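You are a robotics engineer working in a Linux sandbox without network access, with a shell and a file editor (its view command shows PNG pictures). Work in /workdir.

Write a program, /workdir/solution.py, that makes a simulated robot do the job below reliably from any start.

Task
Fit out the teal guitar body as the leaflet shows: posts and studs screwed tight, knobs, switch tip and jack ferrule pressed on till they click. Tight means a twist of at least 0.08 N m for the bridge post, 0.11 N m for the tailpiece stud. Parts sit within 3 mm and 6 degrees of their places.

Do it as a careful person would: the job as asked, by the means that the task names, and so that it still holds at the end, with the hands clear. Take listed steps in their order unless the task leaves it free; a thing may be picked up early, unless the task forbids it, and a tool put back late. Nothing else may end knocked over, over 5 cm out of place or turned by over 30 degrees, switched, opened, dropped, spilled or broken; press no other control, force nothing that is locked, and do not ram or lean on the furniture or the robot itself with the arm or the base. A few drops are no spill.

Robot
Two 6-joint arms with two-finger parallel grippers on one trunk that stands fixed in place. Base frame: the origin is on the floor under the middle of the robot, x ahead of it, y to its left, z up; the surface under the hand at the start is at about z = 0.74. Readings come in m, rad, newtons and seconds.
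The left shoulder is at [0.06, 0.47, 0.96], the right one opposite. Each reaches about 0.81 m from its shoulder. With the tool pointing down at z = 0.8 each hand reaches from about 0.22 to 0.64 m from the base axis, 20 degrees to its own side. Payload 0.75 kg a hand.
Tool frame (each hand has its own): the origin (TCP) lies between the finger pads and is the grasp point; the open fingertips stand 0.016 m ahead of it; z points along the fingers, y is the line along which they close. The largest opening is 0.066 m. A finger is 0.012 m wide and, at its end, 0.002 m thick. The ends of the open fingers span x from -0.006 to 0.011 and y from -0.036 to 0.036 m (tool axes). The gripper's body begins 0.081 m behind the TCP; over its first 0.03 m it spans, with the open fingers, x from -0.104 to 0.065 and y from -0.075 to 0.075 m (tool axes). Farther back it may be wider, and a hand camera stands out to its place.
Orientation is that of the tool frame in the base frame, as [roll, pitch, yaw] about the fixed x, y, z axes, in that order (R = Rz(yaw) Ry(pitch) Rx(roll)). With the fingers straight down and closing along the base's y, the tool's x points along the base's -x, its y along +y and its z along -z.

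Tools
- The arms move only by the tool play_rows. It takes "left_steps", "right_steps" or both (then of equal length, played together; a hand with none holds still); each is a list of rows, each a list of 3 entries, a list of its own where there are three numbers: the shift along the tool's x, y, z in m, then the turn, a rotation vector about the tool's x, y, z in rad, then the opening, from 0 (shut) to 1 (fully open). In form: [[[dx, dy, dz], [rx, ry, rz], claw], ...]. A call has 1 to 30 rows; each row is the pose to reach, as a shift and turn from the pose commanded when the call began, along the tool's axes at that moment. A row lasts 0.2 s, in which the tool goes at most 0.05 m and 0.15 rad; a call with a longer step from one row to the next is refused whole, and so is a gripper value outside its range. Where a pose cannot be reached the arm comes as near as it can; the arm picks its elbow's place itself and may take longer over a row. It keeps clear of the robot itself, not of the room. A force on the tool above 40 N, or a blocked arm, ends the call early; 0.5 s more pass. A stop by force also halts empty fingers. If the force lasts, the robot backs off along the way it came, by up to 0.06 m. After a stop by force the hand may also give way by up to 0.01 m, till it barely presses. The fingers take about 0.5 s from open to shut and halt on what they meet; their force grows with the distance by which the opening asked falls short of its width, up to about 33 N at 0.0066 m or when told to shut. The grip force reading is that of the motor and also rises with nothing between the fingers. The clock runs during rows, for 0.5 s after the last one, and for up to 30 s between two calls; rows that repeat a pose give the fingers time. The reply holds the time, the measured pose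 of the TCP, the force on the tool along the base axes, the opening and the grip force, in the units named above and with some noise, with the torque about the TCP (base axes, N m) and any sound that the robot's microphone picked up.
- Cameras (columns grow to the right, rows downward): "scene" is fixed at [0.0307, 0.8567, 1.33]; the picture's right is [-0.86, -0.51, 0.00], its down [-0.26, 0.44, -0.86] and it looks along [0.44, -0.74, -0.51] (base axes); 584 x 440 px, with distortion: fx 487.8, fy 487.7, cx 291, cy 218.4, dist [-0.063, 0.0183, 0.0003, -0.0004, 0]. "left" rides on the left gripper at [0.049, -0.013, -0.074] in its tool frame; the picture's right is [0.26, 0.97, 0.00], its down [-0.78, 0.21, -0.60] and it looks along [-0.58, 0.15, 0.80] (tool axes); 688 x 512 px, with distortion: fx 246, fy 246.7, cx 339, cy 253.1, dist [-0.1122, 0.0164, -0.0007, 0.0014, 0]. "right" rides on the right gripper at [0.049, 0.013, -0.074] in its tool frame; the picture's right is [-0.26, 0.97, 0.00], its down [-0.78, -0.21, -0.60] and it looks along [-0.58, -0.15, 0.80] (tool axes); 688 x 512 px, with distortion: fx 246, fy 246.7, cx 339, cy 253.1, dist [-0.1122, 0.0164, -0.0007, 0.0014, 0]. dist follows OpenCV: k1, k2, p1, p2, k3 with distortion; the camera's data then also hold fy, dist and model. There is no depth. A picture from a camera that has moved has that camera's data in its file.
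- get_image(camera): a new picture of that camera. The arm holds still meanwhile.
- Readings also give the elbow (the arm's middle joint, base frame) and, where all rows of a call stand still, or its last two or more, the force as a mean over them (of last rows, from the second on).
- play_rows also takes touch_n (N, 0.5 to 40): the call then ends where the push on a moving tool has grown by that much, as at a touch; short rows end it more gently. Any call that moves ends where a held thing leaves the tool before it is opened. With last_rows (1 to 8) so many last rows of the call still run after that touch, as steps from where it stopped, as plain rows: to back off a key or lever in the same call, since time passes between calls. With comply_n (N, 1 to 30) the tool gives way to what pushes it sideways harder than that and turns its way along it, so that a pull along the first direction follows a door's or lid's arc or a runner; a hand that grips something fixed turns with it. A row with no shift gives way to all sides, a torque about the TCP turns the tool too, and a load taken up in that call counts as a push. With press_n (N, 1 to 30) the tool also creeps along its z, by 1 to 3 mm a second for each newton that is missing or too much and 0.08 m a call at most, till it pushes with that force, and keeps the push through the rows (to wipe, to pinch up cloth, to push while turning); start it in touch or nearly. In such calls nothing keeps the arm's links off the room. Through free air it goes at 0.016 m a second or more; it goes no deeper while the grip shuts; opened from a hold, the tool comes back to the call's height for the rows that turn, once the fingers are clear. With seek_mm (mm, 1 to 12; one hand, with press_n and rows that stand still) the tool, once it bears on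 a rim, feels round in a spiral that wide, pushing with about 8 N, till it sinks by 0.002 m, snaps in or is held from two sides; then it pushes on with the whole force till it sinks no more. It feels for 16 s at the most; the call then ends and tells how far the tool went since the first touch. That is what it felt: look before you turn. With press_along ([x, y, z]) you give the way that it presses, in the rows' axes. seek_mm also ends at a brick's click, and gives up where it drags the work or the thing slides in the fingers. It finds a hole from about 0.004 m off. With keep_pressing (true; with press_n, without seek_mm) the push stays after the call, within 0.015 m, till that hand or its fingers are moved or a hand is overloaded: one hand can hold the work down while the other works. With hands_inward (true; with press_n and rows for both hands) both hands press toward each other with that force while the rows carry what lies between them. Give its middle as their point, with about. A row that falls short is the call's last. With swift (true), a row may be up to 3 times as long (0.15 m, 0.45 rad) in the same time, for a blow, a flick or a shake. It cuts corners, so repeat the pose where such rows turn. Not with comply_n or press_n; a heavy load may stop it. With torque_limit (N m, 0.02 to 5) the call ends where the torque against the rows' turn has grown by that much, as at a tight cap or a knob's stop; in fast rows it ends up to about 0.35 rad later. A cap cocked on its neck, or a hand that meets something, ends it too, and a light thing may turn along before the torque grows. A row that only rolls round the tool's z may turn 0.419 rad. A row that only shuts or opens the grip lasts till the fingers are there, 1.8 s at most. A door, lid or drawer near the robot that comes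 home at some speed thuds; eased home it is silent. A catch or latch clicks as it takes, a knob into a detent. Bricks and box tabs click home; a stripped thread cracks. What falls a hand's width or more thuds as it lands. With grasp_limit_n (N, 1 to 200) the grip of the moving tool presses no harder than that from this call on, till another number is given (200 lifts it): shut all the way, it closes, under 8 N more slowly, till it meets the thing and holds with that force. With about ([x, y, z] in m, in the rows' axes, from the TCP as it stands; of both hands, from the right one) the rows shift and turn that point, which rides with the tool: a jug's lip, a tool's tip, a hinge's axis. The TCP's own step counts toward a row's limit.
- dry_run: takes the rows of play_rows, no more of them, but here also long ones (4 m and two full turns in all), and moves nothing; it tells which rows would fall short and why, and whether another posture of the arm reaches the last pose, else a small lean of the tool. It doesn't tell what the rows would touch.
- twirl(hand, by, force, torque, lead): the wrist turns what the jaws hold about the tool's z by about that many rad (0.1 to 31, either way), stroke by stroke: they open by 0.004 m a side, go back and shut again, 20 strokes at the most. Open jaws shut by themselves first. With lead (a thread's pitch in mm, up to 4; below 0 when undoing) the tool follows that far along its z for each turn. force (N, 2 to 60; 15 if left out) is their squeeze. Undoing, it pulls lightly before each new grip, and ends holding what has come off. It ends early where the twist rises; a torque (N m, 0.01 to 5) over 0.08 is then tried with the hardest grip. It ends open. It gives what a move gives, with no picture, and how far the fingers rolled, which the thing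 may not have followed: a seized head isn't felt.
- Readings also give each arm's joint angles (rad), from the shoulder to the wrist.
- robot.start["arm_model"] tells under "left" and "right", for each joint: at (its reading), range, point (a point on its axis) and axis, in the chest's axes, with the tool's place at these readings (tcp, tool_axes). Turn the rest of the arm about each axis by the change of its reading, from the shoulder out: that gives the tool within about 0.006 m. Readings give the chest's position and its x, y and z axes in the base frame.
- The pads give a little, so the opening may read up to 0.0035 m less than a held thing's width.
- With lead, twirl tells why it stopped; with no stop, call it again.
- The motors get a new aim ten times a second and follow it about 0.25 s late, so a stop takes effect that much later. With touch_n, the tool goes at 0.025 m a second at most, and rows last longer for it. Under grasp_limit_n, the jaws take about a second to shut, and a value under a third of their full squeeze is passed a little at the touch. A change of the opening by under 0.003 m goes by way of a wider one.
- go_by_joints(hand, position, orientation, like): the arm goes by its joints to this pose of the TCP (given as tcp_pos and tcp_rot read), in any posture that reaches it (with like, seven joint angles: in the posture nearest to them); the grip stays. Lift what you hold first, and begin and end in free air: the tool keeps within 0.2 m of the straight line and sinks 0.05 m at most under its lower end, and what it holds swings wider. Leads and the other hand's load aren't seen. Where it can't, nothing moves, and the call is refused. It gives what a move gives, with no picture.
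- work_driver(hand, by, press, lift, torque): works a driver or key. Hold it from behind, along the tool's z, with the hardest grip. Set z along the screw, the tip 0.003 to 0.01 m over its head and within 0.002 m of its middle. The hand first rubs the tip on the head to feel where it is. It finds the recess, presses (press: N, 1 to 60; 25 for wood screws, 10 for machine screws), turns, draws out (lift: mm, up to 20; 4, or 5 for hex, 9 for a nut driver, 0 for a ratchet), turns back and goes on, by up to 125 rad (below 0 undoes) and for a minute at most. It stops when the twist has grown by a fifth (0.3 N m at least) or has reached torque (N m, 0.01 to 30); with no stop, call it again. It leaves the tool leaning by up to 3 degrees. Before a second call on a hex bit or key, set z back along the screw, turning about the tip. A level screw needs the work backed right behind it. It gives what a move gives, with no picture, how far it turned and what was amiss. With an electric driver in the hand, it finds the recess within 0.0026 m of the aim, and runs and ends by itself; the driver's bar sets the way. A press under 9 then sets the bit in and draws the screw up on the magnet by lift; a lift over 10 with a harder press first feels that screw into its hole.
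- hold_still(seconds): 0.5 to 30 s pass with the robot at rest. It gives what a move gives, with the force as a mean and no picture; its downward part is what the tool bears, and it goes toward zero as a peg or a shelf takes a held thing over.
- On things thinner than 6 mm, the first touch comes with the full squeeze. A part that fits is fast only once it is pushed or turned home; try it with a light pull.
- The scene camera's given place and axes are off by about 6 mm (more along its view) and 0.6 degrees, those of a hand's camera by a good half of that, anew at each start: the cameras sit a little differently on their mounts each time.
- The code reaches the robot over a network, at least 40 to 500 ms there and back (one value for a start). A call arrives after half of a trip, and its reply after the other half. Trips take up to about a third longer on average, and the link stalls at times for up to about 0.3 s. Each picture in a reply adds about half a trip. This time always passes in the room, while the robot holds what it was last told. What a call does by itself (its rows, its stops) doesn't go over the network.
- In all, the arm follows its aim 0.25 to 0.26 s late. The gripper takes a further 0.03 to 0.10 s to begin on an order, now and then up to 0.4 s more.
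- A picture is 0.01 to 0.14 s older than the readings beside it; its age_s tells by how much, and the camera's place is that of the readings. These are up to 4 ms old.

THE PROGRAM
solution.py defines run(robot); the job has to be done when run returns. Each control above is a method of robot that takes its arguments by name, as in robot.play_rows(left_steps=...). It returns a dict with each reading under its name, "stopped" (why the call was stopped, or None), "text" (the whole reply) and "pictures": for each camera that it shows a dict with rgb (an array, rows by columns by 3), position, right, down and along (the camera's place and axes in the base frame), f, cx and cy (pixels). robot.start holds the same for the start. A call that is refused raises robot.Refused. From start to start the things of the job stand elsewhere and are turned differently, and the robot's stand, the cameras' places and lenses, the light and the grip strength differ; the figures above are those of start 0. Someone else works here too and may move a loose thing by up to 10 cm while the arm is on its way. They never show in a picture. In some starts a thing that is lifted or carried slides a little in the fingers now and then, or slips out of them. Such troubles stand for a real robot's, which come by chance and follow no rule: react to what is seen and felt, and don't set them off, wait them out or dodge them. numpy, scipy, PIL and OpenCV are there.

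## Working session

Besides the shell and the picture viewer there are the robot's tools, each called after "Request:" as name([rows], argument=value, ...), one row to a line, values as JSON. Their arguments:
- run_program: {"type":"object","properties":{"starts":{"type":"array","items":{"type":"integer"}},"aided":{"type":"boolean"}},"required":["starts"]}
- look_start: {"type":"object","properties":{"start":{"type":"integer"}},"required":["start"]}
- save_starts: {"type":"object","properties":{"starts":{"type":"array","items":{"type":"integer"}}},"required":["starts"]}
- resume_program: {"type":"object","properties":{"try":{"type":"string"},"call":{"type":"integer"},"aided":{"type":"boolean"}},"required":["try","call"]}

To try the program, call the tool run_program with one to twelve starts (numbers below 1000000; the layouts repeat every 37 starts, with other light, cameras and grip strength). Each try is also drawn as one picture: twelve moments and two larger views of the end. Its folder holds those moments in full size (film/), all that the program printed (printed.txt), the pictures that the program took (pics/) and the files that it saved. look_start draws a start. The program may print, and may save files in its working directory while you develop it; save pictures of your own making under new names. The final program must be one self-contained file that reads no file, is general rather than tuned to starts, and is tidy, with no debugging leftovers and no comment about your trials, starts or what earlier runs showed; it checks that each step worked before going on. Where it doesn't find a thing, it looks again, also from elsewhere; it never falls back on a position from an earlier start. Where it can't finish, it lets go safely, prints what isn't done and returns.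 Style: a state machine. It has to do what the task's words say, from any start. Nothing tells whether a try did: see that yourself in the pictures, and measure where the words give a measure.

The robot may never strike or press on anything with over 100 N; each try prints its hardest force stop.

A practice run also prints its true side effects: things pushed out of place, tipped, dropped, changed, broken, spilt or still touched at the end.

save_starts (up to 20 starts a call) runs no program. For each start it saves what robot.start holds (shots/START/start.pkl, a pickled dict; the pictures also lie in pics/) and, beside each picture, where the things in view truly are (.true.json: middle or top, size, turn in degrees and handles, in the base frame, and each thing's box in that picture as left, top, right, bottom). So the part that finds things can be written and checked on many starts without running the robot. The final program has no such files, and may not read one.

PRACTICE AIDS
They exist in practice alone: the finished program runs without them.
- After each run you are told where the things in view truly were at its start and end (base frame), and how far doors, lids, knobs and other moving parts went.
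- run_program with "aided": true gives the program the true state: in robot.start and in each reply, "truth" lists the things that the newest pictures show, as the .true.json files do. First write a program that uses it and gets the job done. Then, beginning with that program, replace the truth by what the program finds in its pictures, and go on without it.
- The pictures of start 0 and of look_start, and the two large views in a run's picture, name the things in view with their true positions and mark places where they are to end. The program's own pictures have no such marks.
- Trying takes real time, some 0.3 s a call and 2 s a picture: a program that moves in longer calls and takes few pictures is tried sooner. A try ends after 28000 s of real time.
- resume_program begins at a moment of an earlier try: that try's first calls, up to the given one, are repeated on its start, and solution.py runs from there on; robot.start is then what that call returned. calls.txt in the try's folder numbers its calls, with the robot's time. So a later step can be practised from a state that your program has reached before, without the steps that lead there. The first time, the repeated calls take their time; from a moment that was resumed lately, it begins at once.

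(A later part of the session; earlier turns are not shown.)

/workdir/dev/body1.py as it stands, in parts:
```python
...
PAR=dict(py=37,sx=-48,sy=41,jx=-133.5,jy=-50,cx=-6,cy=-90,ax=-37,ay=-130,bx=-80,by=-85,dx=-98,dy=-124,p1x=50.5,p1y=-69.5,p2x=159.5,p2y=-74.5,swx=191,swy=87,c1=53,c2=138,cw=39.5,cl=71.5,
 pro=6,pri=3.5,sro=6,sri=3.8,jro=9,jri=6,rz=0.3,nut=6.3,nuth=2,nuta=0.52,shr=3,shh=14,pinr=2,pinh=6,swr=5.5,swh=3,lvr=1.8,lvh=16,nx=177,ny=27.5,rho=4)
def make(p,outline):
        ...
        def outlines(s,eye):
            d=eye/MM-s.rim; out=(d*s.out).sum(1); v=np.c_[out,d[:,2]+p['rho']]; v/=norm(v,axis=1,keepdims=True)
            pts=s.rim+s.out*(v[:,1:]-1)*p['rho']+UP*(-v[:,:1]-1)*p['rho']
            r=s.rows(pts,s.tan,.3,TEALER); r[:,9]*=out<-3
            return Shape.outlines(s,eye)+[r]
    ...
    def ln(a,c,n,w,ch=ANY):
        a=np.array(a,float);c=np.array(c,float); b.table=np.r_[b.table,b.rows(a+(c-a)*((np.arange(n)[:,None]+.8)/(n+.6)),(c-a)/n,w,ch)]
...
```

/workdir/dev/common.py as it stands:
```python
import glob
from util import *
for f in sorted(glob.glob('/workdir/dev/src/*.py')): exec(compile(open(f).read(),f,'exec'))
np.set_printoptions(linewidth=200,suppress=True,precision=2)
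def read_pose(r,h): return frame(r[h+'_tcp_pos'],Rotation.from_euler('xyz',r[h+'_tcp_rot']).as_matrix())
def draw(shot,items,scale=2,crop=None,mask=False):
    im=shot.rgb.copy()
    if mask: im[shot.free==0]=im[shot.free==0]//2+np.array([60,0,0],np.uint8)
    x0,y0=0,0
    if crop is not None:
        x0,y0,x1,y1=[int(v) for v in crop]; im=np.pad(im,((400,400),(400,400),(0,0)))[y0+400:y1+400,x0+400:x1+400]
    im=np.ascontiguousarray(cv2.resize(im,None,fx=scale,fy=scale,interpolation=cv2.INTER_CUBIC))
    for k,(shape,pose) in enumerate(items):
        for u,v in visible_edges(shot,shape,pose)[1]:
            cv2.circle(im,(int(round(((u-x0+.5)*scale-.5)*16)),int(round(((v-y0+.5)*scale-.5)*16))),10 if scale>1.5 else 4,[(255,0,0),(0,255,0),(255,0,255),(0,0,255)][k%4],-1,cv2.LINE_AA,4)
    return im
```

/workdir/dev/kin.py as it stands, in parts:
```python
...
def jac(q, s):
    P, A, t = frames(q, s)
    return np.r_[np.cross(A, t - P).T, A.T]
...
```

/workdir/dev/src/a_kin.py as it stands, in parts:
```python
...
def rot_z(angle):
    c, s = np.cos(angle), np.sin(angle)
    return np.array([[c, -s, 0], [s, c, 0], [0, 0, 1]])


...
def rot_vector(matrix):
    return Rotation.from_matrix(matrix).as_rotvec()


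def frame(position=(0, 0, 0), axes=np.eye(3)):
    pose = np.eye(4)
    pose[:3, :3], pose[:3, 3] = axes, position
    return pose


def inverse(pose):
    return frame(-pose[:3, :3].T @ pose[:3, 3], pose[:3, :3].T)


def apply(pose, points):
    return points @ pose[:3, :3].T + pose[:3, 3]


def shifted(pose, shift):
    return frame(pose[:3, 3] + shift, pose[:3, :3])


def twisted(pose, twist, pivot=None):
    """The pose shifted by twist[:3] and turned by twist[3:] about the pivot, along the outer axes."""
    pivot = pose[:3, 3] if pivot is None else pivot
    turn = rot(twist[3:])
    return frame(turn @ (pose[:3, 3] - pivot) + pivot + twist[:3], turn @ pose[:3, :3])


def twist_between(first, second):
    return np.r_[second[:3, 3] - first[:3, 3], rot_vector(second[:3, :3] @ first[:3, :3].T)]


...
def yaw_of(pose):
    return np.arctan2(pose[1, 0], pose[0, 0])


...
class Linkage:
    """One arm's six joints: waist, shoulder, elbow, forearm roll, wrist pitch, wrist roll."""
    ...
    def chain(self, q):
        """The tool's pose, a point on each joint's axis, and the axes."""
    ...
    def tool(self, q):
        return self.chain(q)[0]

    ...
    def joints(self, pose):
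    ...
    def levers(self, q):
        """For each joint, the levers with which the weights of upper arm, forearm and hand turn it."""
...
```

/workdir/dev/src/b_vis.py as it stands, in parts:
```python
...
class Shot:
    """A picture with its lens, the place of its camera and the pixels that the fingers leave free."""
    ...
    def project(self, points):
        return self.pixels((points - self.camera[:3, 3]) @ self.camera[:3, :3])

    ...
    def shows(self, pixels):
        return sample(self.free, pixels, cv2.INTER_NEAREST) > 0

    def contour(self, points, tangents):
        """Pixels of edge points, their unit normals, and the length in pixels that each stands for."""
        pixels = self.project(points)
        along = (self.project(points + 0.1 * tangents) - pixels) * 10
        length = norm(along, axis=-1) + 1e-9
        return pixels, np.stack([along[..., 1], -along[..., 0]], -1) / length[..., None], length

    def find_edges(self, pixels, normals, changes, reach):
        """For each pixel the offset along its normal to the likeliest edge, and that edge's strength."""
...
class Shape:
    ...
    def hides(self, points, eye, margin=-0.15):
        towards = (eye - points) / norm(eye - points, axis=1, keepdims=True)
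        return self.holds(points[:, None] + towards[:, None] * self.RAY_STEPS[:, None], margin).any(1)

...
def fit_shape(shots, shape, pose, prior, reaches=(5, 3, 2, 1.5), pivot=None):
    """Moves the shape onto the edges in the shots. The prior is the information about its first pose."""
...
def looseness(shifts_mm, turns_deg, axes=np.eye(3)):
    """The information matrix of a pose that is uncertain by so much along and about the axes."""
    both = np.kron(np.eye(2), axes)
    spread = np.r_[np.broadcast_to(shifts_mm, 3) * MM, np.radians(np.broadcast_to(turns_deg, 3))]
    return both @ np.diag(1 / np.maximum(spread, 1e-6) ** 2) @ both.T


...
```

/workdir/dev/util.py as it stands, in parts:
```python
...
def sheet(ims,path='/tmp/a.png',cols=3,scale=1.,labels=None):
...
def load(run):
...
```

View /tmp/a.png

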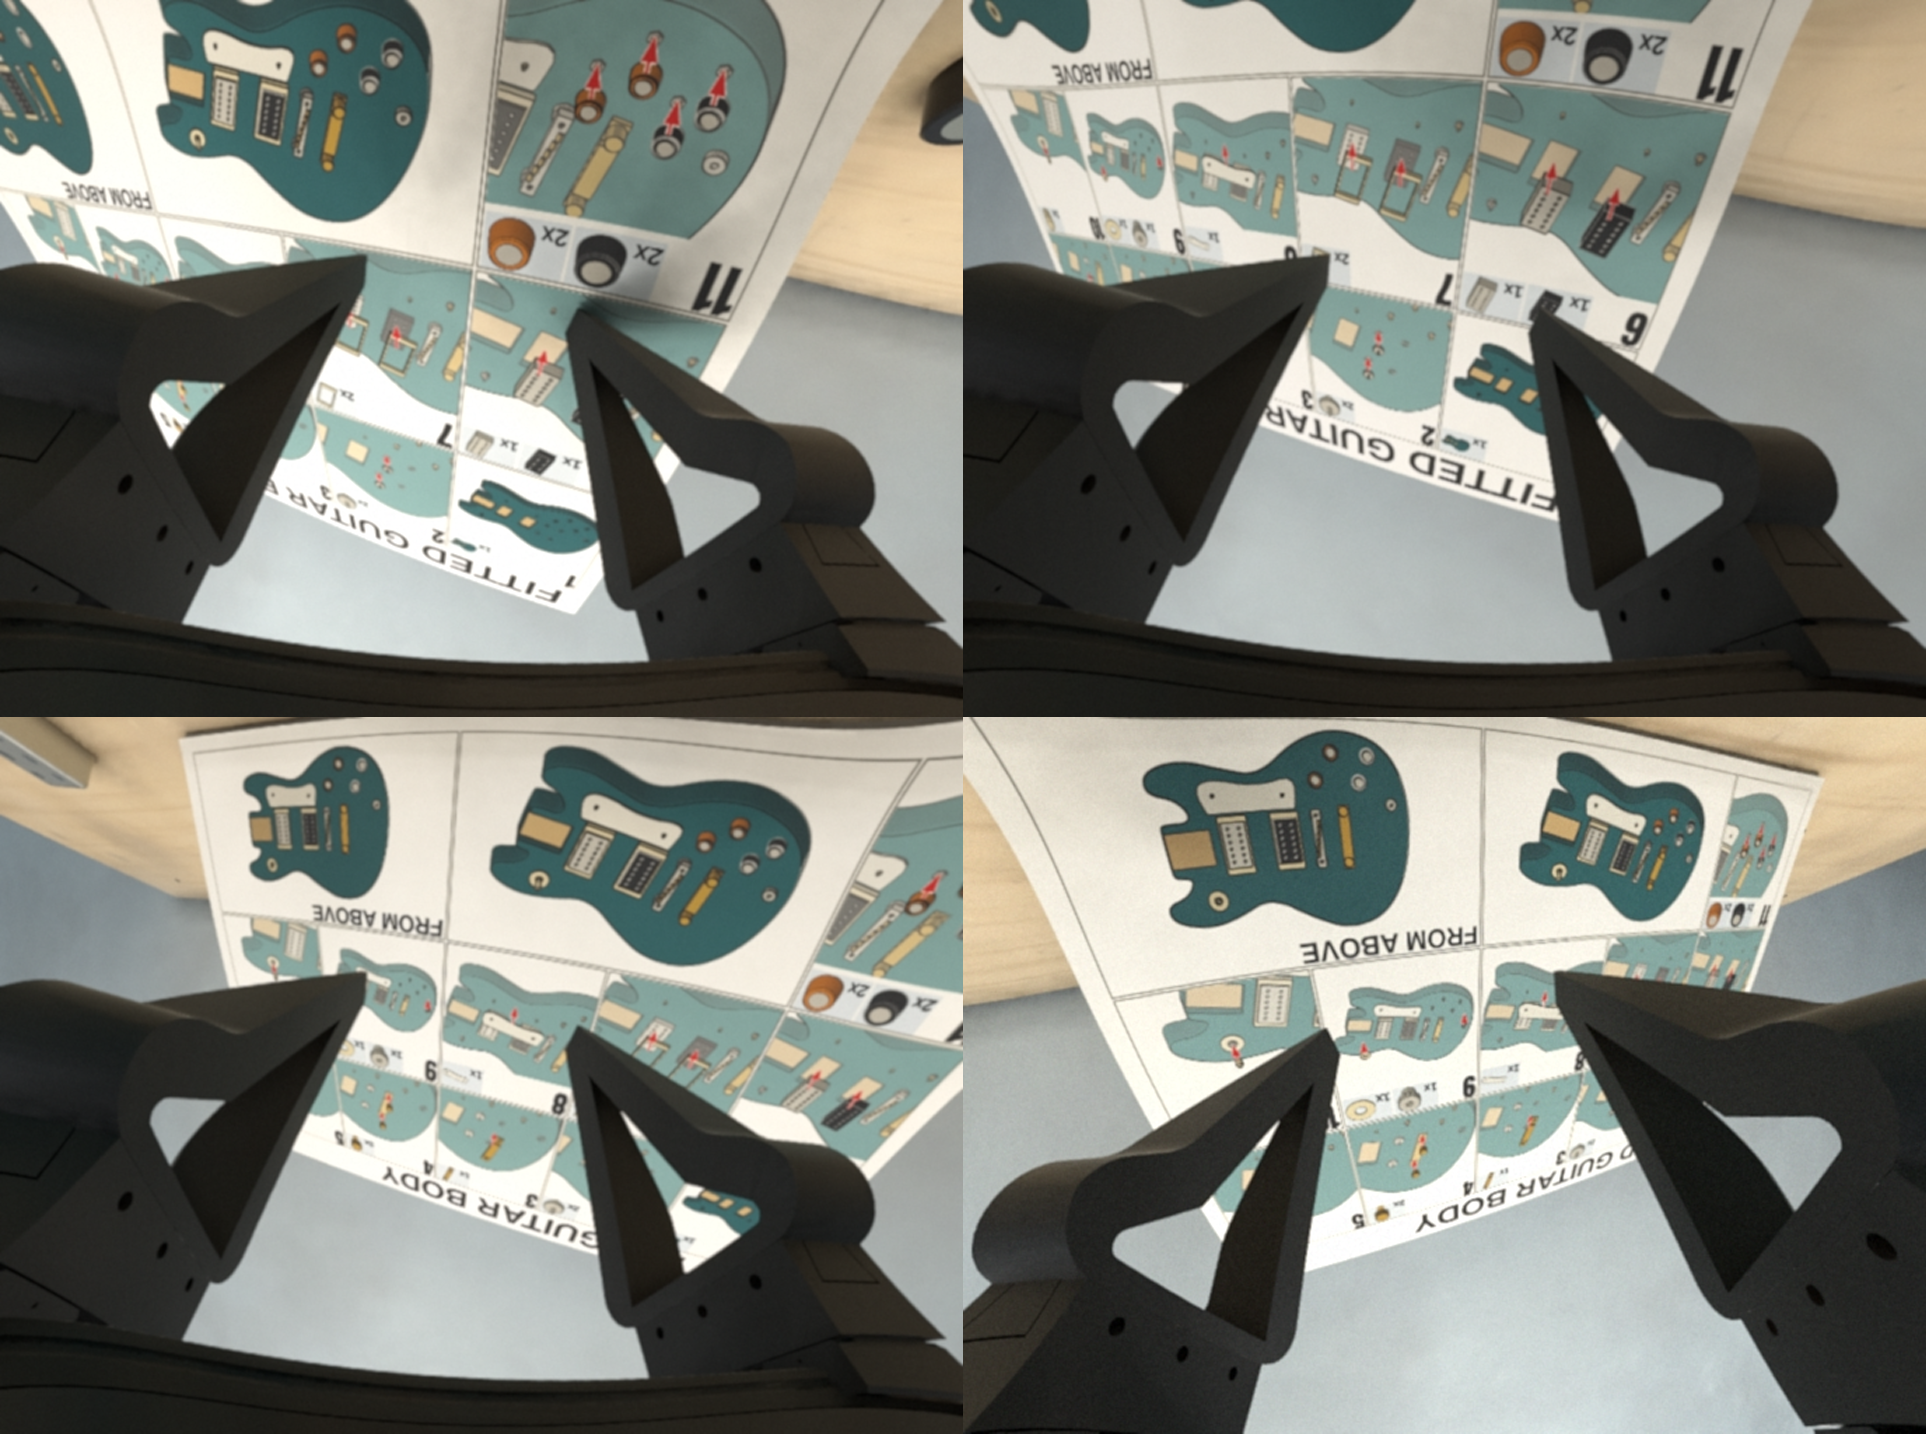

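```bash
cd /workdir/dev; cat > body2.py <<'E'
from body1 import *
import sys,time
V=pickle.load(open('bodyviews.pkl','rb')); W=[]
for o in V:
    S=Shot.__new__(Shot); S.__dict__=o['S']; o['S']=S; o['pose']=o['f']['pose']
    if o['f']['support']>=0.45 and o['f']['length']>500: W.append(o)
print(len(W),len(V))
O=np.array(BODY_OUTLINE,float); t=np.gradient(O,axis=0); ON=np.c_[t[:,1],-t[:,0]]; ON/=norm(ON,axis=1,keepdims=True)
names=[k for k in PAR if k not in('py',)]
x=np.r_[[PAR[k] for k in names],np.zeros(len(O))]; x0=x.copy()
def build(x): return make(dict(PAR,**dict(zip(names,x))),O+ON*x[len(names):,None])
def alltab(b,eye): return np.concatenate([b.table]+b.outlines(eye))
for it,reach in enumerate((4,3,3,2,2,1.5,1.5,1.5)):
    b=build(x); bs=[build(x+np.eye(len(x))[i]*1e-3) for i in range(len(x))]
    H=np.eye(len(x))/3.**2; g=-H@(x-x0); sup=[]
    for o in W:
        S=o['S']; S.image=S.rgb.astype(np.float32)@CHANNELS.T
        f=fit_shape([S],b,o['pose'],looseness(10,4),(3,2,1.5)); o['pose']=P=f.pose; sup.append(f.support); o['sup']=f.support; o['info']=f.information
        eye=apply(inverse(P),S.camera[:3,3]); T=alltab(b,eye); pts=apply(P,T[:,:3]); px,n,ln=S.contour(pts,T[:,3:6]@P[:3,:3].T)
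        keep=~b.hides(T[:,:3],eye)&S.shows(px)&(T[:,9]>0); pts,px,n,ln,Tk=pts[keep],px[keep],n[keep],ln[keep],T[keep]
        off,st=S.find_edges(px,n,Tk[:,6:9],reach); S.image=None
        sl=((S.project(pts[:,None]+np.eye(3)*1e-5)-px[:,None])*n[:,None]).sum(2)/1e-5
        A=np.c_[sl,np.cross(pts-P[:3,3],sl)]
        try: J=np.stack([((alltab(c,eye)[keep,:3]-Tk[:,:3])@P[:3,:3].T*sl).sum(1)/1e-3 for c in bs],1)
        except IndexError: continue
        w=Tk[:,9]*np.minimum(ln,6)/4*st**3/(st**3+125)/(1+(off/(.4*reach))**2)**1.5/.5**2
        AA=(A.T*w)@A+looseness(10,4); AJ=(A.T*w)@J
        H+=(J.T*w)@J-AJ.T@np.linalg.solve(AA,AJ); g+=(J.T*w)@off-AJ.T@np.linalg.solve(AA,(A.T*w)@off)
    x=x+1.3*np.linalg.solve(H,g)
    print(it,np.mean(sup).round(3),flush=True)
print({k:round(v,2) for k,v in zip(names,x)}); print(np.sqrt(np.diag(np.linalg.inv(H)))); print(x[len(names):])
pickle.dump((dict(PAR,**dict(zip(names,x))),O+ON*x[len(names):,None]),open('bodypar.pkl','wb'))
E
time python3 body2.py
```

```text
62 120
0 0.664
1 0.852
2 0.876
3 0.881
4 0.885
5 0.888
6 0.889
7 0.889
{'sx': np.float64(-48.01), 'sy': np.float64(41.02), 'jx': np.float64(-134.07), 'jy': np.float64(-50.07), 'cx': np.float64(-6.95), 'cy': np.float64(-90.02), 'ax': np.float64(-36.95), 'ay': np.float64(-130.06), 'bx': np.float64(-80.0), 'by': np.float64(-85.08), 'dx': np.float64(-97.97), 'dy': np.float64(-125.13), 'p1x': np.float64(50.04), 'p1y': np.float64(-70.01), 'p2x': np.float64(160.02), 'p2y': np.float64(-74.98), 'swx': np.float64(189.51), 'swy': np.float64(86.18), 'c1': np.float64(52.98), 'c2': np.float64(137.98), 'cw': np.float64(39.4), 'cl': np.float64(71.32), 'pro': np.float64(6.71), 'pri': np.float64(3.99), 'sro': np.float64(6.74), 'sri': np.float64(3.99), 'jro': np.float64(8.76), 'jri': np.float64(6.04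), 'rz': np.float64(0.23), 'nut': np.float64(6.18), 'nuth': np.float64(2.37), 'nuta': np.float64(0.52), 'shr': np.float64(2.81), 'shh': np.float64(10.98), 'pinr': np.float64(2.36), 'pinh': np.float64(5.85), 'swr': np.float64(5.73), 'swh': np.float64(1.89), 'lvr': np.float64(0.89), 'lvh': np.float64(14.4), 'nx': np.float64(175.96), 'ny': np.float64(26.95), 'rho': np.float64(3.84)}
[0.03 0.02 0.07 0.04 0.03 0.05 0.04 0.07 0.05 0.05 0.06 0.07 0.06 0.05 0.09 0.06 0.11 0.1  0.03 0.07 0.02 0.04 0.01 0.02 0.01 0.02 0.02 0.02 0.03 0.02 0.05 0.01 0.01 0.07 0.02 0.09 0.05 0.1  0.06
 0.22 0.09 0.02 0.09 0.28 0.15 0.19 0.32 0.46 0.71 0.34 0.22 0.19 0.16 0.16 0.13 0.12 0.1  0.11 0.12 0.11 0.11 0.12 0.13 0.14 0.16 0.13 0.12 0.11 0.1  0.1  0.1  0.11 0.11 0.11 0.1  0.09 0.09 0.09
 0.09 0.08 0.07 0.07 0.08 0.11 0.13 0.2  0.17 0.12 0.12 0.15 0.18 0.12 0.27]
[-1.41 -1.11 -1.82 -1.59 -1.57 -0.35  1.81 -1.29 -2.22 -1.98 -0.87  0.89  0.61  2.73  1.44  1.16  1.87  2.04  0.46 -0.18  0.11 -0.02  1.79  1.21  1.21  1.29  2.97  3.42  3.05  2.62  1.61  2.47  1.79
  2.36  3.88  3.67  1.58  1.77  1.02  0.06 -1.82 -3.17 -2.25  5.76  5.13  3.07  3.26  1.02 -0.18 -0.96]
real	1m7.671s
user	1m52.680s
sys	0m1.589s
```

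```bash
cd /workdir/dev; cat > body3.py <<'E'
from body1 import *
P_,O_=pickle.load(open('bodypar.pkl','rb')); b=make(P_,O_)
V=pickle.load(open('bodyviews.pkl','rb'))
for o in V:
    S=Shot.__new__(Shot); S.__dict__=o['S']; S.image=S.rgb.astype(np.float32)@CHANNELS.T
    f=fit_shape([S],b,o['f']['pose'],looseness(10,4),(16,12,9,6,4,3,2,1.5) if o['f']['support']<.45 else (4,3,2,1.5)); o['f']=f.__dict__; S.image=None; o['Sh']=S
print(np.array([o['f']['support'] for o in V]).reshape(12,-1))
pickle.dump([{k:v for k,v in o.items() if k!='Sh'} for o in V],open('bodyviews2.pkl','wb'))
ims=[]
for at in ((190,86,6),(-7,-90,5),(50,-70,3),(0,37,0),(-134,-50,0)):
    c=[]
    for o in V:
        if o['f']['support']<.7: continue
        p=apply(o['f']['pose'],np.array(at)*MM); uv=o['Sh'].project(p)
        if o['Sh'].shows(uv[None]+np.array([[0,0],[12,0],[-12,0],[0,12],[0,-12]])).all(): c.append((norm(p-o['Sh'].camera[:3,3]),uv,o))
    c.sort(key=lambda v:v[0])
    for d,uv,o in c[:3]:
        r=30; cr=(uv[0]-r,uv[1]-r,uv[0]+r,uv[1]+r)
        ims+=[draw(o['Sh'],[],3.5,cr),draw(o['Sh'],[(b,o['f']['pose'])],3.5,cr)]
sheet(ims,cols=6)
E
python3 body3.py
```

```text
[[0.79 0.87 0.91 0.88 0.92 0.89 0.26 0.28 0.14 0.12]
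 [0.93 0.92 0.87 0.93 0.91 0.91 0.24 0.48 0.54 0.47]
 [0.91 0.93 0.93 0.34 0.34 0.91 0.93 0.93 0.94 0.38]
 [0.92 0.93 0.88 0.97 0.33 0.88 0.05 0.5  0.61 0.  ]
 [0.83 0.9  0.92 0.91 0.21 0.86 0.2  0.17 0.01  nan]
 [0.93 0.92 0.95 0.92 0.92 0.31 0.27 0.55 0.52 0.3 ]
 [0.91 0.91 0.92 0.92 0.95 0.91 0.93 0.96 0.98 0.12]
 [0.93 0.92 0.88 0.52 0.96 0.9  0.99 0.49 0.52 0.  ]
 [0.93 0.9  0.93 0.94 0.9  0.92 0.93 0.12 0.97 0.18]
 [0.92 0.92 0.87 0.93 0.27 0.53 0.28 0.44 0.83  nan]
 [0.89 0.88 0.25 0.21 0.24 0.9  0.19 0.18 0.03 0.02]
 [0.93 0.91 0.95 0.92 0.93 0.97 0.55 0.52 0.91 0.  ]]/workdir/dev/src/b_vis.py:223: RuntimeWarning: invalid value encountered in scalar divide
  result = Fit(twisted(pose, twist, pivot), confirmed @ weights / weights.sum(), 4 * weights.sum(), information)
```

View /tmp/a.png

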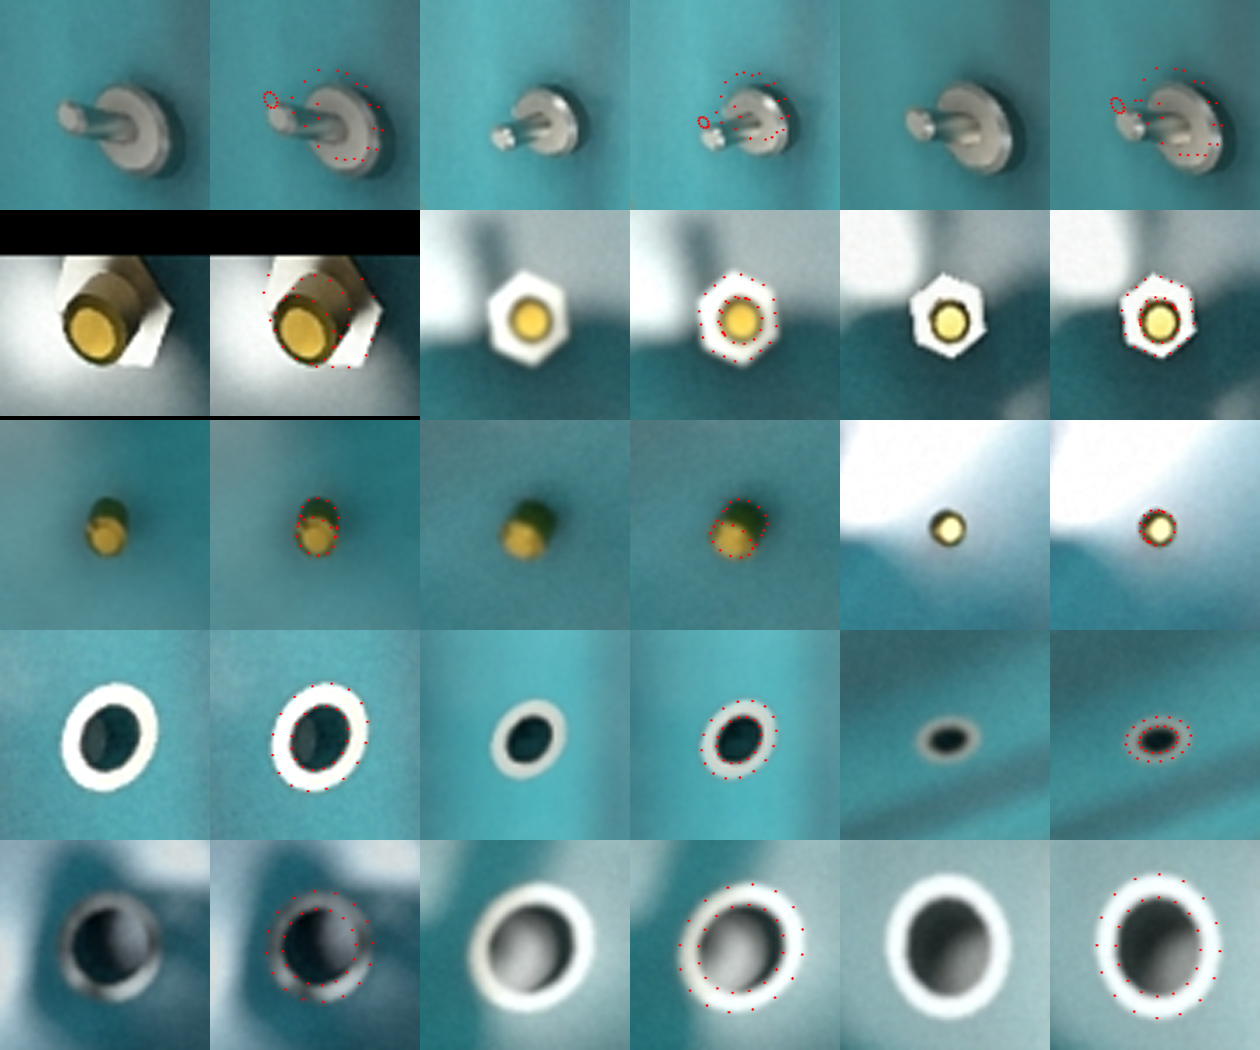

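```bash
cd /workdir/dev; sed -i "s/V=pickle.load(open('bodyviews.pkl','rb')); W=\[\]/V=pickle.load(open('bodyviews2.pkl','rb')); W=[]; PAR,O0=pickle.load(open('bodypar.pkl','rb')); PAR.update(swx=190,swy=88,swr=5.3,swh=3,lvr=1.9,lvh=13)/; s/^O=np.array(BODY_OUTLINE,float)/O=O0/; s/>=0.45 and/>=0.7 and/; s/(4,3,3,2,2,1.5,1.5,1.5)/(3,2,2,1.5,1.5,1.5)/" body2.py; python3 body2.py | sed 's/np.float64//g' | head -8
cat > arm1.py <<'E'
from common import *
from scipy.optimize import least_squares
V=[o for o in pickle.load(open('bodyviews2.pkl','rb')) if o['f']['support']>.75]
for o in V:
    o['q']=np.array(o['before'][o['h']+'_joint angles']); o['L']=Linkage((.06,.47 if o['h']=='left' else -.47,.96))
    o['q']=o['L'].joints(o['T'])
for st in (2,5,6):
    for o in V:
        if o['st']==st:
            P=o['f']['pose']; C=np.linalg.inv(o['f']['information']+1e-6*np.eye(6))
            print(st,o['h'],o['tag'],o['q'],P[:3,3]/MM,np.degrees(rot_vector(P[:3,:3]@rot_z(np.pi/2))),'sd',np.sqrt(np.diag(C))*np.r_[[1e3]*3,[57]*3])
E
python3 arm1.py
```

```text
63 120
0 0.912
1 0.914
2 0.915
3 0.916
4 0.916
5 0.916
{'sx': (-48.02), 'sy': (41.02), 'jx': (-134.07), 'jy': (-50.07), 'cx': (-6.96), 'cy': (-90.02), 'ax': (-36.95), 'ay': (-130.06), 'bx': (-80.0), 'by': (-85.07), 'dx': (-97.97), 'dy': (-125.14), 'p1x': (50.02), 'p1y': (-70.01), 'p2x': (160.0), 'p2y': (-74.98), 'swx': (189.72), 'swy': (87.38), 'c1': (52.99), 'c2': (137.97), 'cw': (39.39), 'cl': (71.32), 'pro': (6.7), 'pri': (4.0), 'sro': (6.72), 'sri': (4.01), 'jro': (8.76), 'jri': (6.03), 'rz': (0.22), 'nut': (6.18), 'nuth': (2.35), 'nuta': (0.52), 'shr': (2.82), 'shh': (10.98), 'pinr': (2.37), 'pinh': (5.87), 'swr': (4.48), 'swh': (2.48), 'lvr': (1.41), 'lvh': (12.54), 'nx': (175.95), 'ny': (26.94), 'rho': (3.86)}
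2 left body [-0.85  0.35  1.39  0.    1.42 -0.58] [479.43 172.29 790.84] [ 0.12 -4.4   1.77] sd [0.08 0.07 0.12 0.07 0.09 0.04]
2 left body [-0.71  0.64  0.97  0.    1.55  0.49] [475.91 169.13 783.64] [ 0.75 -4.7   2.15] sd [0.05 0.05 0.11 0.05 0.08 0.03]
2 left body [-0.75  0.61  1.34 -0.    1.23  1.44] [466.43 167.9  786.48] [ 0.2  -4.71  1.23] sd [0.03 0.03 0.06 0.04 0.04 0.02]
2 left body [-0.58  0.62  1.35 -0.31  1.24  0.22] [469.41 174.45 781.69] [ 2.11 -3.79  1.82] sd [0.03 0.03 0.04 0.02 0.04 0.02]
2 left survey [-0.4  -0.16  2.16 -0.    1.14 -0.14] [482.32 181.87 787.19] [ 1.81 -3.96  0.97] sd [0.19 0.18 0.31 0.19 0.1  0.08]
2 left survey [-0.28  0.19  1.75 -0.    1.21 -0.02] [481.58 181.81 777.24] [ 2.29 -3.78  1.21] sd [0.05 0.1  0.15 0.06 0.07 0.03]
2 left survey [-0.22  0.59  1.14 -0.    1.44  0.04] [483.03 179.21 768.37] [ 2.72 -3.75  1.84] sd [0.06 0.19 0.25 0.07 0.1  0.04]
2 right body [0.92 0.49 1.15 0.   1.52 0.65] [481.41 151.03 762.39] [-4.23  0.11 -2.14] sd [0.12 0.17 0.21 0.08 0.11 0.05]
2 right body [ 0.77  0.73  0.82  0.    1.53 -0.43] [477.02 162.14 763.57] [-3.97  0.82 -2.3 ] sd [0.19 0.13 0.2  0.06 0.11 0.06]
2 right body [ 0.82  0.71  1.1   0.    1.34 -1.37] [473.31 164.   762.69] [-4.14  0.4  -1.83] sd [0.1  0.09 0.14 0.05 0.06 0.03]
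2 right body [ 0.88  0.72  1.1  -0.    1.34  1.48] [477.83 158.34 763.75] [-4.15  0.21 -1.69] sd [0.09 0.04 0.08 0.04 0.06 0.03]
2 right body [ 0.88  0.75  1.12 -0.3   1.34  0.18] [484.39 165.5  766.85] [-3.7  -0.54 -2.35] sd [0.39 0.14 0.35 0.1  0.09 0.11]
5 left body [-0.85  0.35  1.38  0.    1.42 -0.58] [465.77 128.46 781.78] [ 1.27  0.72 -3.29] sd [0.08 0.07 0.15 0.08 0.09 0.04]
5 left body [-0.7   0.63  0.99 -0.    1.53  0.49] [463.15 130.55 782.9 ] [ 1.26  0.6  -3.28] sd [0.06 0.05 0.1  0.05 0.08 0.03]
5 left body [-0.76  0.61  1.34  0.    1.23  1.44] [460.73 126.67 782.76] [ 1.07  0.6  -3.33] sd [0.03 0.03 0.05 0.03 0.04 0.02]
5 left body [-0.81  0.6   1.35 -0.    1.23 -1.41] [466.68 130.75 782.77] [ 1.11  0.87 -3.37] sd [0.03 0.04 0.05 0.03 0.04 0.02]
5 left body [-0.9   0.55  1.51  0.46  0.86 -0.45] [469.09 131.13 785.13] [ 2.57  0.43 -2.58] sd [0.05 0.03 0.06 0.03 0.04 0.03]
5 left body [-0.58  0.62  1.35 -0.31  1.24  0.22] [463.5  126.67 782.84] [ 0.46  0.25 -3.72] sd [0.03 0.04 0.05 0.03 0.04 0.02]
5 left survey [-0.4  -0.16  2.17 -0.    1.14 -0.15] [450.4  123.13 776.04] [ 0.87  1.08 -3.39] sd [0.16 0.41 0.32 0.13 0.17 0.06]
5 left survey [-0.29  0.19  1.76  0.    1.21 -0.03] [450.06 129.31 779.  ] [ 0.81  1.1  -3.36] sd [0.05 0.17 0.21 0.07 0.11 0.04]
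5 left survey [-0.21  0.58  1.15 -0.    1.43  0.04] [450.4  134.89 781.62] [ 0.6   1.17 -3.19] sd [0.07 0.49 0.59 0.2  0.18 0.09]
5 right body [0.92 0.49 1.15 0.   1.51 0.65] [469.43 128.91 787.8 ] [ 1.39  1.28 -2.46] sd [0.1  0.13 0.18 0.1  0.12 0.04]
5 right body [ 0.77  0.73  0.81  0.    1.54 -0.43] [468.71 135.87 790.94] [ 1.69  1.04 -2.19] sd [0.15 0.1  0.17 0.06 0.1  0.05]
5 right body [ 0.83  0.74  1.11 -0.    1.33 -1.37] [468.85 131.46 790.1 ] [ 1.56  0.88 -2.75] sd [0.08 0.07 0.12 0.04 0.05 0.02]
5 right body [ 0.72  0.67  1.31  0.42  0.94 -0.38] [473.68 130.83 791.27] [ 1.29  1.49 -2.85] sd [0.08 0.07 0.08 0.03 0.05 0.03]
5 right body [ 0.88  0.74  1.13 -0.3   1.34  0.19] [472.92 131.2  790.1 ] [ 1.82  0.69 -2.56] sd [0.18 0.08 0.19 0.06 0.07 0.05]
5 right survey [ 0.4  -0.16  2.17  0.    1.14  0.14] [462.39 116.17 786.98] [-1.41 -0.66  1.69] sd [642841.41 427805.07 404980.86  47597.77  50668.61  49436.43]
6 left body [-0.85  0.35  1.39 -0.    1.43 -0.59] [467.32  80.15 782.33] [ 1.66 -0.32 -2.4 ] sd [0.07 0.07 0.14 0.07 0.09 0.04]
6 left body [-0.71  0.64  0.98  0.    1.55  0.49] [463.94  80.33 781.56] [ 1.64 -0.32 -2.32] sd [0.05 0.05 0.09 0.05 0.07 0.03]
6 left body [-0.75  0.61  1.34 -0.    1.24  1.44] [459.68  76.36 782.38] [ 1.28 -0.41 -2.74] sd [0.04 0.03 0.05 0.03 0.03 0.02]
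6 left body [-0.81  0.6   1.35  0.    1.23 -1.41] [465.79  80.92 782.31] [ 1.47 -0.07 -2.67] sd [0.03 0.03 0.04 0.03 0.04 0.02]
6 left body [-0.9   0.55  1.51  0.45  0.86 -0.44] [467.38  78.09 784.28] [ 2.35 -0.46 -2.28] sd [0.04 0.04 0.06 0.04 0.05 0.03]
6 left body [-0.58  0.62  1.35 -0.31  1.24  0.23] [462.52  77.36 780.56] [ 1.15 -0.45 -2.89] sd [0.04 0.04 0.05 0.04 0.04 0.02]
6 left survey [-0.4  -0.16  2.17  0.    1.14 -0.14] [453.47  76.17 774.05] [ 1.68  0.31 -2.74] sd [0.23 0.64 0.46 0.26 0.25 0.12]
6 left survey [-0.22  0.58  1.15  0.    1.44  0.04] [453.79  84.97 776.34] [ 1.58  0.4  -2.29] sd [0.14 1.01 1.03 0.26 0.27 0.21]
6 right body [0.91 0.49 1.18 0.   1.49 0.64] [458.14  85.02 786.45] [ 2.4   2.33 -0.68] sd [0.07 0.08 0.14 0.08 0.09 0.04]
6 right body [ 0.77  0.73  0.82 -0.    1.53 -0.43] [458.67  88.14 791.24] [ 2.61  1.9  -0.29] sd [0.1  0.07 0.15 0.05 0.09 0.03]
6 right body [ 0.82  0.74  1.11 -0.    1.34 -1.38] [460.47  82.82 789.05] [ 2.44  1.94 -1.24] sd [0.05 0.04 0.07 0.03 0.05 0.02]
6 right body [0.88 0.73 1.1  0.   1.34 1.47] [464.29  77.31 787.83] [ 2.55  2.12 -1.26] sd [0.06 0.03 0.09 0.04 0.06 0.03]
6 right survey [ 0.22  0.59  1.14  0.    1.44 -0.04] [469.06  92.55 789.75] [ 0.23 -6.08 -0.42] sd [1.2  1.45 9.22 2.85 1.55 0.34]
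```

```bash
cd /workdir/dev; cat > arm2.py <<'E'
from common import *
from scipy.optimize import least_squares
V=[o for o in pickle.load(open('bodyviews2.pkl','rb')) if o['f']['support']>.75 and o['f']['length']>400]
for st in range(12):
    s=pickle.load(open(f'/workdir/shots/{st}/start.pkl','rb'))
    if st<3: print(s['chest position'],s['chest axes'],s['arm_model']['left']['joints'][0] if 'joints' in s['arm_model']['left'] else s['arm_model']['left'].keys(), s['left_tcp_rot'], s['pictures']['left']['right'],s['pictures']['left']['position'])
for o in V:
    o['L']=Linkage((.06,.47 if o['h']=='left' else -.47,.96)); o['q']=o['L'].joints(o['T'])
    o['TB']=inverse(o['T'])@o['f']['pose']
MASS=np.array([1.,.6,.25])
def model(o,x):
    L,q=o['L'],o['q']; 
    dq=x[:6]+x[6:12]*(L.levers(q)@MASS)
    T=L.tool(q+dq)@inverse(L.tool(q))@o['T']
    T=twisted(T,x[12:18],L.shoulder)
    _,pts,_=L.chain(q); T=shifted(T,(pts[2]-pts[1])*x[24]+(pts[3]-pts[2])*x[25])
    return T@frame(x[18:21],rot(x[21:24]))
def fit(st,sig,verbose=False):
    W=[o for o in V if o['st']==st]; n=len(sig)
    def res(x):
        B=frame(x[:3],rot_z(x[3])); r=[]
        for o in W:
            k=4+n*(o['h']=='right'); e=twist_between(model(o,x[k:k+n]*sig),B@inverse(o['TB'])); r.append(e/np.r_[[.0004]*3,[.002]*3])
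        return np.r_[np.ravel(r),x[4:],(x[2]-.785)/ZS]
    P=W[0]['f']['pose']; r=least_squares(res,np.r_[P[:3,3],yaw_of(P),np.zeros(2*n)],x_scale='jac')
    e=r.fun[:6*len(W)].reshape(-1,6)*np.r_[[.4]*3,[.115]*3]
    ev=-r.cost-.5*np.linalg.slogdet(r.jac.T@r.jac)[1]
    if verbose:
        print(st,r.x[:3]/MM,np.degrees(r.x[3]))
        for k in(4,4+n): print('    ',(r.x[k:k+n]*sig*1000)[sig>0].round(0))
    return e,ev
ZS=.01
def S(off=.03,g=0,bt=0,br=0,mt=0,mr=0,ln=0): return np.r_[[off]*6,[0,g,g,g,g,0],[bt]*3,[br]*3,[mt]*3,[mr]*3,ln,ln]
if __name__=='__main__':
  for kw in (dict(),dict(g=.05),dict(g=.05,mr=.005),dict(g=.05,mr=.005,mt=.001),dict(g=.05,mr=.005,br=.01),dict(g=.05,mr=.005,bt=.003),dict(g=.05,mr=.005,ln=.005),dict(g=.05,mr=.005,mt=.001,br=.01,bt=.003,ln=.005)):
    R=[fit(st,S(**kw),len(kw)in(2,6)) for st in(1,2,3,5,6,8)]
    print(kw,np.sqrt((np.concatenate([r[0] for r in R])**2).mean(0)),sum(r[1] for r in R))
E
python3 arm2.py
```

```text
[0.0001, -0.0001, 0.9599] [[1.0, -0.0002, 0.0], [0.0002, 1.0, 0.0], [0.0, 0.0, 1.0]] dict_keys(['at', 'range', 'point', 'axis', 'slides', 'tcp', 'tool_axes']) [3.127, -0.011, 3.138] [-0.25  0.97  0.01] [0.27 0.14 1.11]
[0.0002, -0.0001, 0.9599] [[1.0, 0.0, 0.0], [0.0, 1.0, 0.0], [0.0, 0.0, 1.0]] dict_keys(['at', 'range', 'point', 'axis', 'slides', 'tcp', 'tool_axes']) [3.128, -0.011, 3.138] [-0.25  0.97  0.01] [0.29 0.09 1.11]
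[-0.0001, 0.0, 0.96] [[1.0, -0.0002, 0.0], [0.0002, 1.0, 0.0], [0.0, 0.0, 1.0]] dict_keys(['at', 'range', 'point', 'axis', 'slides', 'tcp', 'tool_axes']) [3.131, -0.014, 3.138] [-0.25  0.97  0.01] [0.32 0.18 1.08]
{} [1.91 1.57 0.58 0.1  0.12 0.08] -1839.2452840330543
{'g': 0.05} [1.89 1.54 0.47 0.1  0.12 0.08] -1822.2466160908111
1 [468.11  82.79 783.01] -89.46836006446757
     [ 16.  12. -26.   8.  38. -36.  -6.  50.  50.  14.   1.  -2.  -1.]
     [ -9.  10. -25.  29.  -9. -29.  -6.  57.  -7.  71.  -3.  -2.  -1.]
2 [463.41 190.07 789.14] -88.05295990726924
     [ 56. -30.  14. -55.  68.  58.  43. -63.  -1. -14.   2.  -2.   2.]
     [  1.  -2. -45.  46. -24. -72.  22.  37.   1.  -3.  -0.  -1.  -2.]
3 [471.9   34.59 783.18] -89.05020391606995
     [ -8.  44. -37.  93.  48.  29. -53.  12.  -7.  -7.   1.  -1.   1.]
     [ 13.  26. -27. -23. -41. -17. -26.  48.  18.  46.  -1.  -1.  -0.]
5 [470.83 126.37 782.95] -90.3463261203084
     [  5.   5. -17.  -7. -20. -44.  -2.  66.  20.  20.   2.  -2.  -1.]
     [ -2.  24. -16. -34.   8. -34. -28.  14.  -6.  27.  -2.  -1.  -1.]
6 [470.76  76.98 785.15] -90.09918006854437
     [ 13.   5. -15. -22.  -8. -23.  -9.  36.  33.   7.   4.  -1.  -1.]
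     [  8.  39. -52. -56.  32.   1. -37.  25.  -1.   4.   0.  -1.   0.]
8 [470.9   19.92 785.25] -91.20159213753699
     [-37.  21. -25.  65. -24. -11. -14. -32. -11.  -4.   0.   2.  -0.]
     [-35. -12. -11.  30.  33.  -9.  16.  69.  20.  62.  -1.  -1.  -0.]
{'g': 0.05, 'mr': 0.005} [1.9  1.53 0.46 0.08 0.08 0.07] -1828.6481762785515
{'g': 0.05, 'mr': 0.005, 'mt': 0.001} [0.31 0.22 0.22 0.06 0.05 0.05] -698.6536194175717
{'g': 0.05, 'mr': 0.005, 'br': 0.01} [1.87 1.53 0.42 0.07 0.09 0.07] -1817.1491380684924
{'g': 0.05, 'mr': 0.005, 'bt': 0.003} [1.89 1.52 0.46 0.07 0.09 0.07] -1818.3485850142245
{'g': 0.05, 'mr': 0.005, 'ln': 0.005} [1.78 1.49 0.41 0.09 0.09 0.07] -1753.9745644936663
1 [462.21  82.78 784.14] -89.50435580383397
     [  6.  -1.  -6.   8.  35. -44.   7.   8.  -2.   2.   0.   1.  -0.  -0.   0.   1.   4.  -0.  -1.   1.  -2.  -1.   2.   4.]
     [  1.   6.  -6.  27. -13. -19.  -5.   0. -11.   3.  -0.  -1.   0.   4.   1.   0.   3.   0.  -0.  -2.  -1.  -1.   0.   2.]
2 [460.45 185.84 783.85] -88.56659847192975
     [ 36.  -6.   6. -53.  54.  53.  10. -18.  -7.  -3.   0.   2.   1.  -0.   2.   4.   3.  -0.  -0.   4.  -2.   1.   1.   2.]
     [  6.  -5. -15.  38. -43. -57.  13.   2.   0.  -0.  -0.  -2.  -1.   5.   6.   1.   3.   0.   0.   0.  -1.  -2.  -1.  -4.]
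3 [465.7   35.9  783.38] -89.0716255292142
     [-10.  10.  -1.  84.  36.  28.  -1. -16.  -2.  -2.   0.  -1.   0.   4.  -9.  -1.   3.   0.   0.   1.  -1.   1.   1.   4.]
     [ 19.  13.  -5. -17. -47. -10.  -5.   4.   1.   7.  -0.   1.   0.  -3.  -7.   2.   3.   0.  -0.  -1.  -1.  -0.   1.   1.]
5 [466.06 124.8  784.2 ] -90.33436315695812
     [ -2.   5.  -3.  -7. -21. -51.  -1.   7. -18.   4.  -0.  -0.  -0.  -1.  -3.  -0.   4.  -0.  -1.   2.  -2.  -1.   2.   1.]
     [  1.   4.   3. -28.   5. -31.  -0.  -1. -17.   8.   0.   0.   0.  -1.  -7.   0.   3.   0.  -0.  -2.  -1.  -1.  -1.   3.]
6 [464.89  74.81 783.9 ] -90.19603721716346
     [  3.   3.  -0. -21. -13. -31.  -6.   1.  -8.  -2.   0.  -1.  -0.  -2.  -1.   0.   4.   0.  -0.   4.  -2.  -1.   1.   1.]
     [ 11.   6.  -7. -55.  13.   8.  -5.  -2.  -0.   1.  -0.   1.   0.  -1.  -0.   1.   3.   0.  -0.   1.  -2.   0.   0.   1.]
8 [468.37  21.88 785.12] -91.19240165643018
     [-32.   8. -15.  64. -26.  -9.   5. -19.  -3.  -3.  -1.  -2.  -1.   0.  -2.  -4.   3.   0.   0.   1.   0.  -0.   2.   2.]
     [-27. -11.  -2.  28.  32.  -4.   9.   4.  -8.   9.   1.   2.   1.  -1.   6.  -3.   4.   0.  -0.  -1.  -1.  -0.  -1.   0.]
{'g': 0.05, 'mr': 0.005, 'mt': 0.001, 'br': 0.01, 'bt': 0.003, 'ln': 0.005} [0.19 0.15 0.12 0.04 0.04 0.04] -702.6300772052439
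```

```bash
cd /workdir/dev; cat > arm3.py <<'E'
from arm2 import *
from scipy.optimize import minimize
# linearised evidence maximisation
base=S(g=.05,mr=.005,mt=.001,br=.01,bt=.003,ln=.005)
for o in V: o['TB']=frame((.0035,0,0))@o['TB']
lin=[]
for st in(1,2,3,5,6,8):
    W=[o for o in V if o['st']==st]; n=len(base)
    def res(x):
        B=frame(x[:3],rot_z(x[3])); r=[]
        for o in W:
            k=4+n*(o['h']=='right'); r.append(twist_between(model(o,x[k:k+n]*base),B@inverse(o['TB']))/np.r_[[.0004]*3,[.002]*3])
        return np.r_[np.ravel(r),x[4:]]
    P=W[0]['f']['pose']; r=least_squares(res,np.r_[P[:3,3],yaw_of(P),np.zeros(2*n)],x_scale='jac'); m=6*len(W)
    J=r.jac[:m]; lin.append((J,J@r.x-r.fun[:m]))
names=['o0','o1','o2','o3','o4','o5','g1','g2','g3','g4','btxy','btz','br','mtx','mty','mtz','mr','ln','nt','nr']
def sig(p):
    p=dict(zip(names,p)); return np.array([p[k] for k in('o0','o1','o2','o3','o4','o5')]+[0,p['g1'],p['g2'],p['g3'],p['g4'],0]+[p['btxy']]*2+[p['btz']]+[p['br']]*3+[p['mtx'],p['mty'],p['mtz']]+[p['mr']]*3+[p['ln']]*2)
def ev(lp,show=False):
    p=np.exp(lp); s=np.r_[np.ones(4),np.tile(sig(p)/np.maximum(base,1e-9),2)]; tot=0; X=[]
    for J,y in lin:
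        w=np.tile(np.r_[[.0004/p[-2]]*3,[.002/p[-1]]*3],len(y)//6); A=J*s*w[:,None]; H=A.T@A+np.diag(np.r_[np.zeros(4),np.ones(len(s)-4)])
        x=np.linalg.solve(H,A.T@(y*w)); tot+=.5*(((A@x-y*w)**2).sum()+x[4:]@x[4:]+np.linalg.slogdet(H)[1])-np.log(w).sum()
        if show: print(x[:3]/MM,np.degrees(x[3]).round(2),np.sqrt(np.diag(np.linalg.inv(H)))[:3]/MM); X+=list(x[4:].reshape(2,-1)*sig(p)*1000)
    if show: print(np.array(X).round(1)); print(np.mean(X,0))
    return tot
p0=np.log([.02,.01,.01,.04,.04,.04,.01,.01,.01,.01,.002,.002,.005,.0005,.0005,.0005,.002,.002,.0003,.001])
r=minimize(ev,p0,method='L-BFGS-B',bounds=[(v-4,v+2) for v in p0]); print(dict(zip(names,(np.exp(r.x)*1000).round(2).tolist()))); ev(r.x,True)
E
python3 arm3.py
```

```text
[0.0001, -0.0001, 0.9599] [[1.0, -0.0002, 0.0], [0.0002, 1.0, 0.0], [0.0, 0.0, 1.0]] dict_keys(['at', 'range', 'point', 'axis', 'slides', 'tcp', 'tool_axes']) [3.127, -0.011, 3.138] [-0.25  0.97  0.01] [0.27 0.14 1.11]
[0.0002, -0.0001, 0.9599] [[1.0, 0.0, 0.0], [0.0, 1.0, 0.0], [0.0, 0.0, 1.0]] dict_keys(['at', 'range', 'point', 'axis', 'slides', 'tcp', 'tool_axes']) [3.128, -0.011, 3.138] [-0.25  0.97  0.01] [0.29 0.09 1.11]
[-0.0001, 0.0, 0.96] [[1.0, -0.0002, 0.0], [0.0002, 1.0, 0.0], [0.0, 0.0, 1.0]] dict_keys(['at', 'range', 'point', 'axis', 'slides', 'tcp', 'tool_axes']) [3.131, -0.014, 3.138] [-0.25  0.97  0.01] [0.32 0.18 1.08]
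{'o0': 19.31, 'o1': 4.1, 'o2': 5.39, 'o3': 43.08, 'o4': 33.0, 'o5': 35.8, 'g1': 0.18, 'g2': 0.18, 'g3': 52.85, 'g4': 0.75, 'btxy': 1.76, 'btz': 0.06, 'br': 3.79, 'mtx': 0.19, 'mty': 0.18, 'mtz': 0.83, 'mr': 1.75, 'ln': 2.61, 'nt': 0.2, 'nr': 0.84}
[461.78  82.33 784.7 ] -89.51 [1.37 1.73 0.65]
[460.6  185.44 782.87] -88.53 [1.41 1.71 0.81]
[465.19  35.44 783.71] -89.1 [1.39 1.76 0.76]
[465.86 124.57 784.48] -90.32 [1.35 1.71 0.64]
[464.36  74.31 783.9 ] -90.18 [1.42 1.76 0.73]
[466.76  22.77 784.95] -91.02 [1.35 1.72 0.72]
[[  5.4   1.3  -5.    8.1  35.2 -46.6   0.    0.   -0.  -28.1   0.    0.    0.1   1.2  -0.    0.4   0.8   0.2   0.3  -0.1  -1.1   0.6  -2.2  -0.1   1.6   3.5]
 [  0.8   1.1  -3.4  27.  -12.6 -19.4   0.    0.   -0.  -43.1   0.    0.   -0.1  -1.2   0.    3.6   1.1   0.    0.1   0.2  -0.9  -1.6  -1.3  -0.   -0.1   1.6]
 [ 38.4  -0.5   0.8 -53.1  53.8  53.4   0.    0.   -0.  -27.   -0.    0.    0.4   1.2   0.   -0.1   2.9   1.5   0.1  -0.   -0.4   3.7  -2.4   0.1   1.6   0.8]
 [  5.3   0.1  -7.   38.2 -49.8 -61.    0.    0.   -0.    0.5   0.    0.   -0.4  -1.2  -0.    4.7   5.9   0.2   0.    0.1   0.2   0.1  -0.7  -0.1  -0.6  -4. ]
 [-11.9   4.4  -1.1  85.6  36.1  28.3   0.    0.   -0.  -14.5  -0.    0.    0.1  -1.1  -0.    4.9  -6.3  -0.4   0.1  -0.    0.1   1.4  -1.2   0.1   1.1   5.4]
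 [ 20.2   5.1  -1.3 -17.4 -47.5 -10.1   0.    0.   -0.   -5.2   0.    0.   -0.1   1.1   0.   -4.1  -4.8   0.8  -0.    0.2  -0.6  -0.6  -1.2  -0.   -0.    0.8]
 [ -2.6   3.4  -1.3  -7.3 -21.4 -53.2   0.    0.    0.  -69.6   0.    0.   -0.   -0.6  -0.   -0.9  -2.7  -0.1   0.1  -0.   -1.    1.9  -2.   -0.1   2.    0.7]
 [  1.3   1.6   2.3 -28.5   4.9 -32.6   0.    0.   -0.  -58.5   0.    0.    0.    0.6   0.   -2.3  -4.7   0.   -0.    0.3  -0.5  -1.9  -0.8  -0.1  -1.1   2.2]
 [  2.7   0.3  -0.3 -21.3 -13.3 -33.1   0.   -0.   -0.  -33.2  -0.    0.    0.1  -1.2  -0.   -1.3  -0.5   0.1   0.3   0.   -0.5   3.4  -1.6  -0.1  -0.6   1.1]
 [ 11.2   1.   -1.7 -56.1  10.4   7.8   0.    0.   -0.    0.    0.    0.   -0.1   1.2   0.   -0.6  -0.1   0.4   0.    0.2  -0.3   0.6  -1.5   0.   -0.7   1.3]
 [-36.1   4.4 -12.   65.8 -29.6 -14.6   0.    0.   -0.   -4.4   0.    0.   -0.5  -1.2  -0.    1.1   0.8  -1.4   0.1  -0.    0.3   1.2  -0.3  -0.    1.7   2.6]
 [-26.2  -5.8  -3.9  27.6  32.4  -4.1   0.   -0.   -0.  -27.9   0.    0.    0.5   1.2   0.   -0.5   5.8  -1.    0.1   0.2  -0.8  -1.   -0.6  -0.   -0.7  -0.8]]
[  0.71   1.37  -2.82   5.72  -0.1  -15.43   0.     0.    -0.   -25.93   0.     0.     0.    -0.    -0.     0.41  -0.16   0.03   0.11   0.09  -0.46   0.66  -1.32  -0.04   0.34   1.27]
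```

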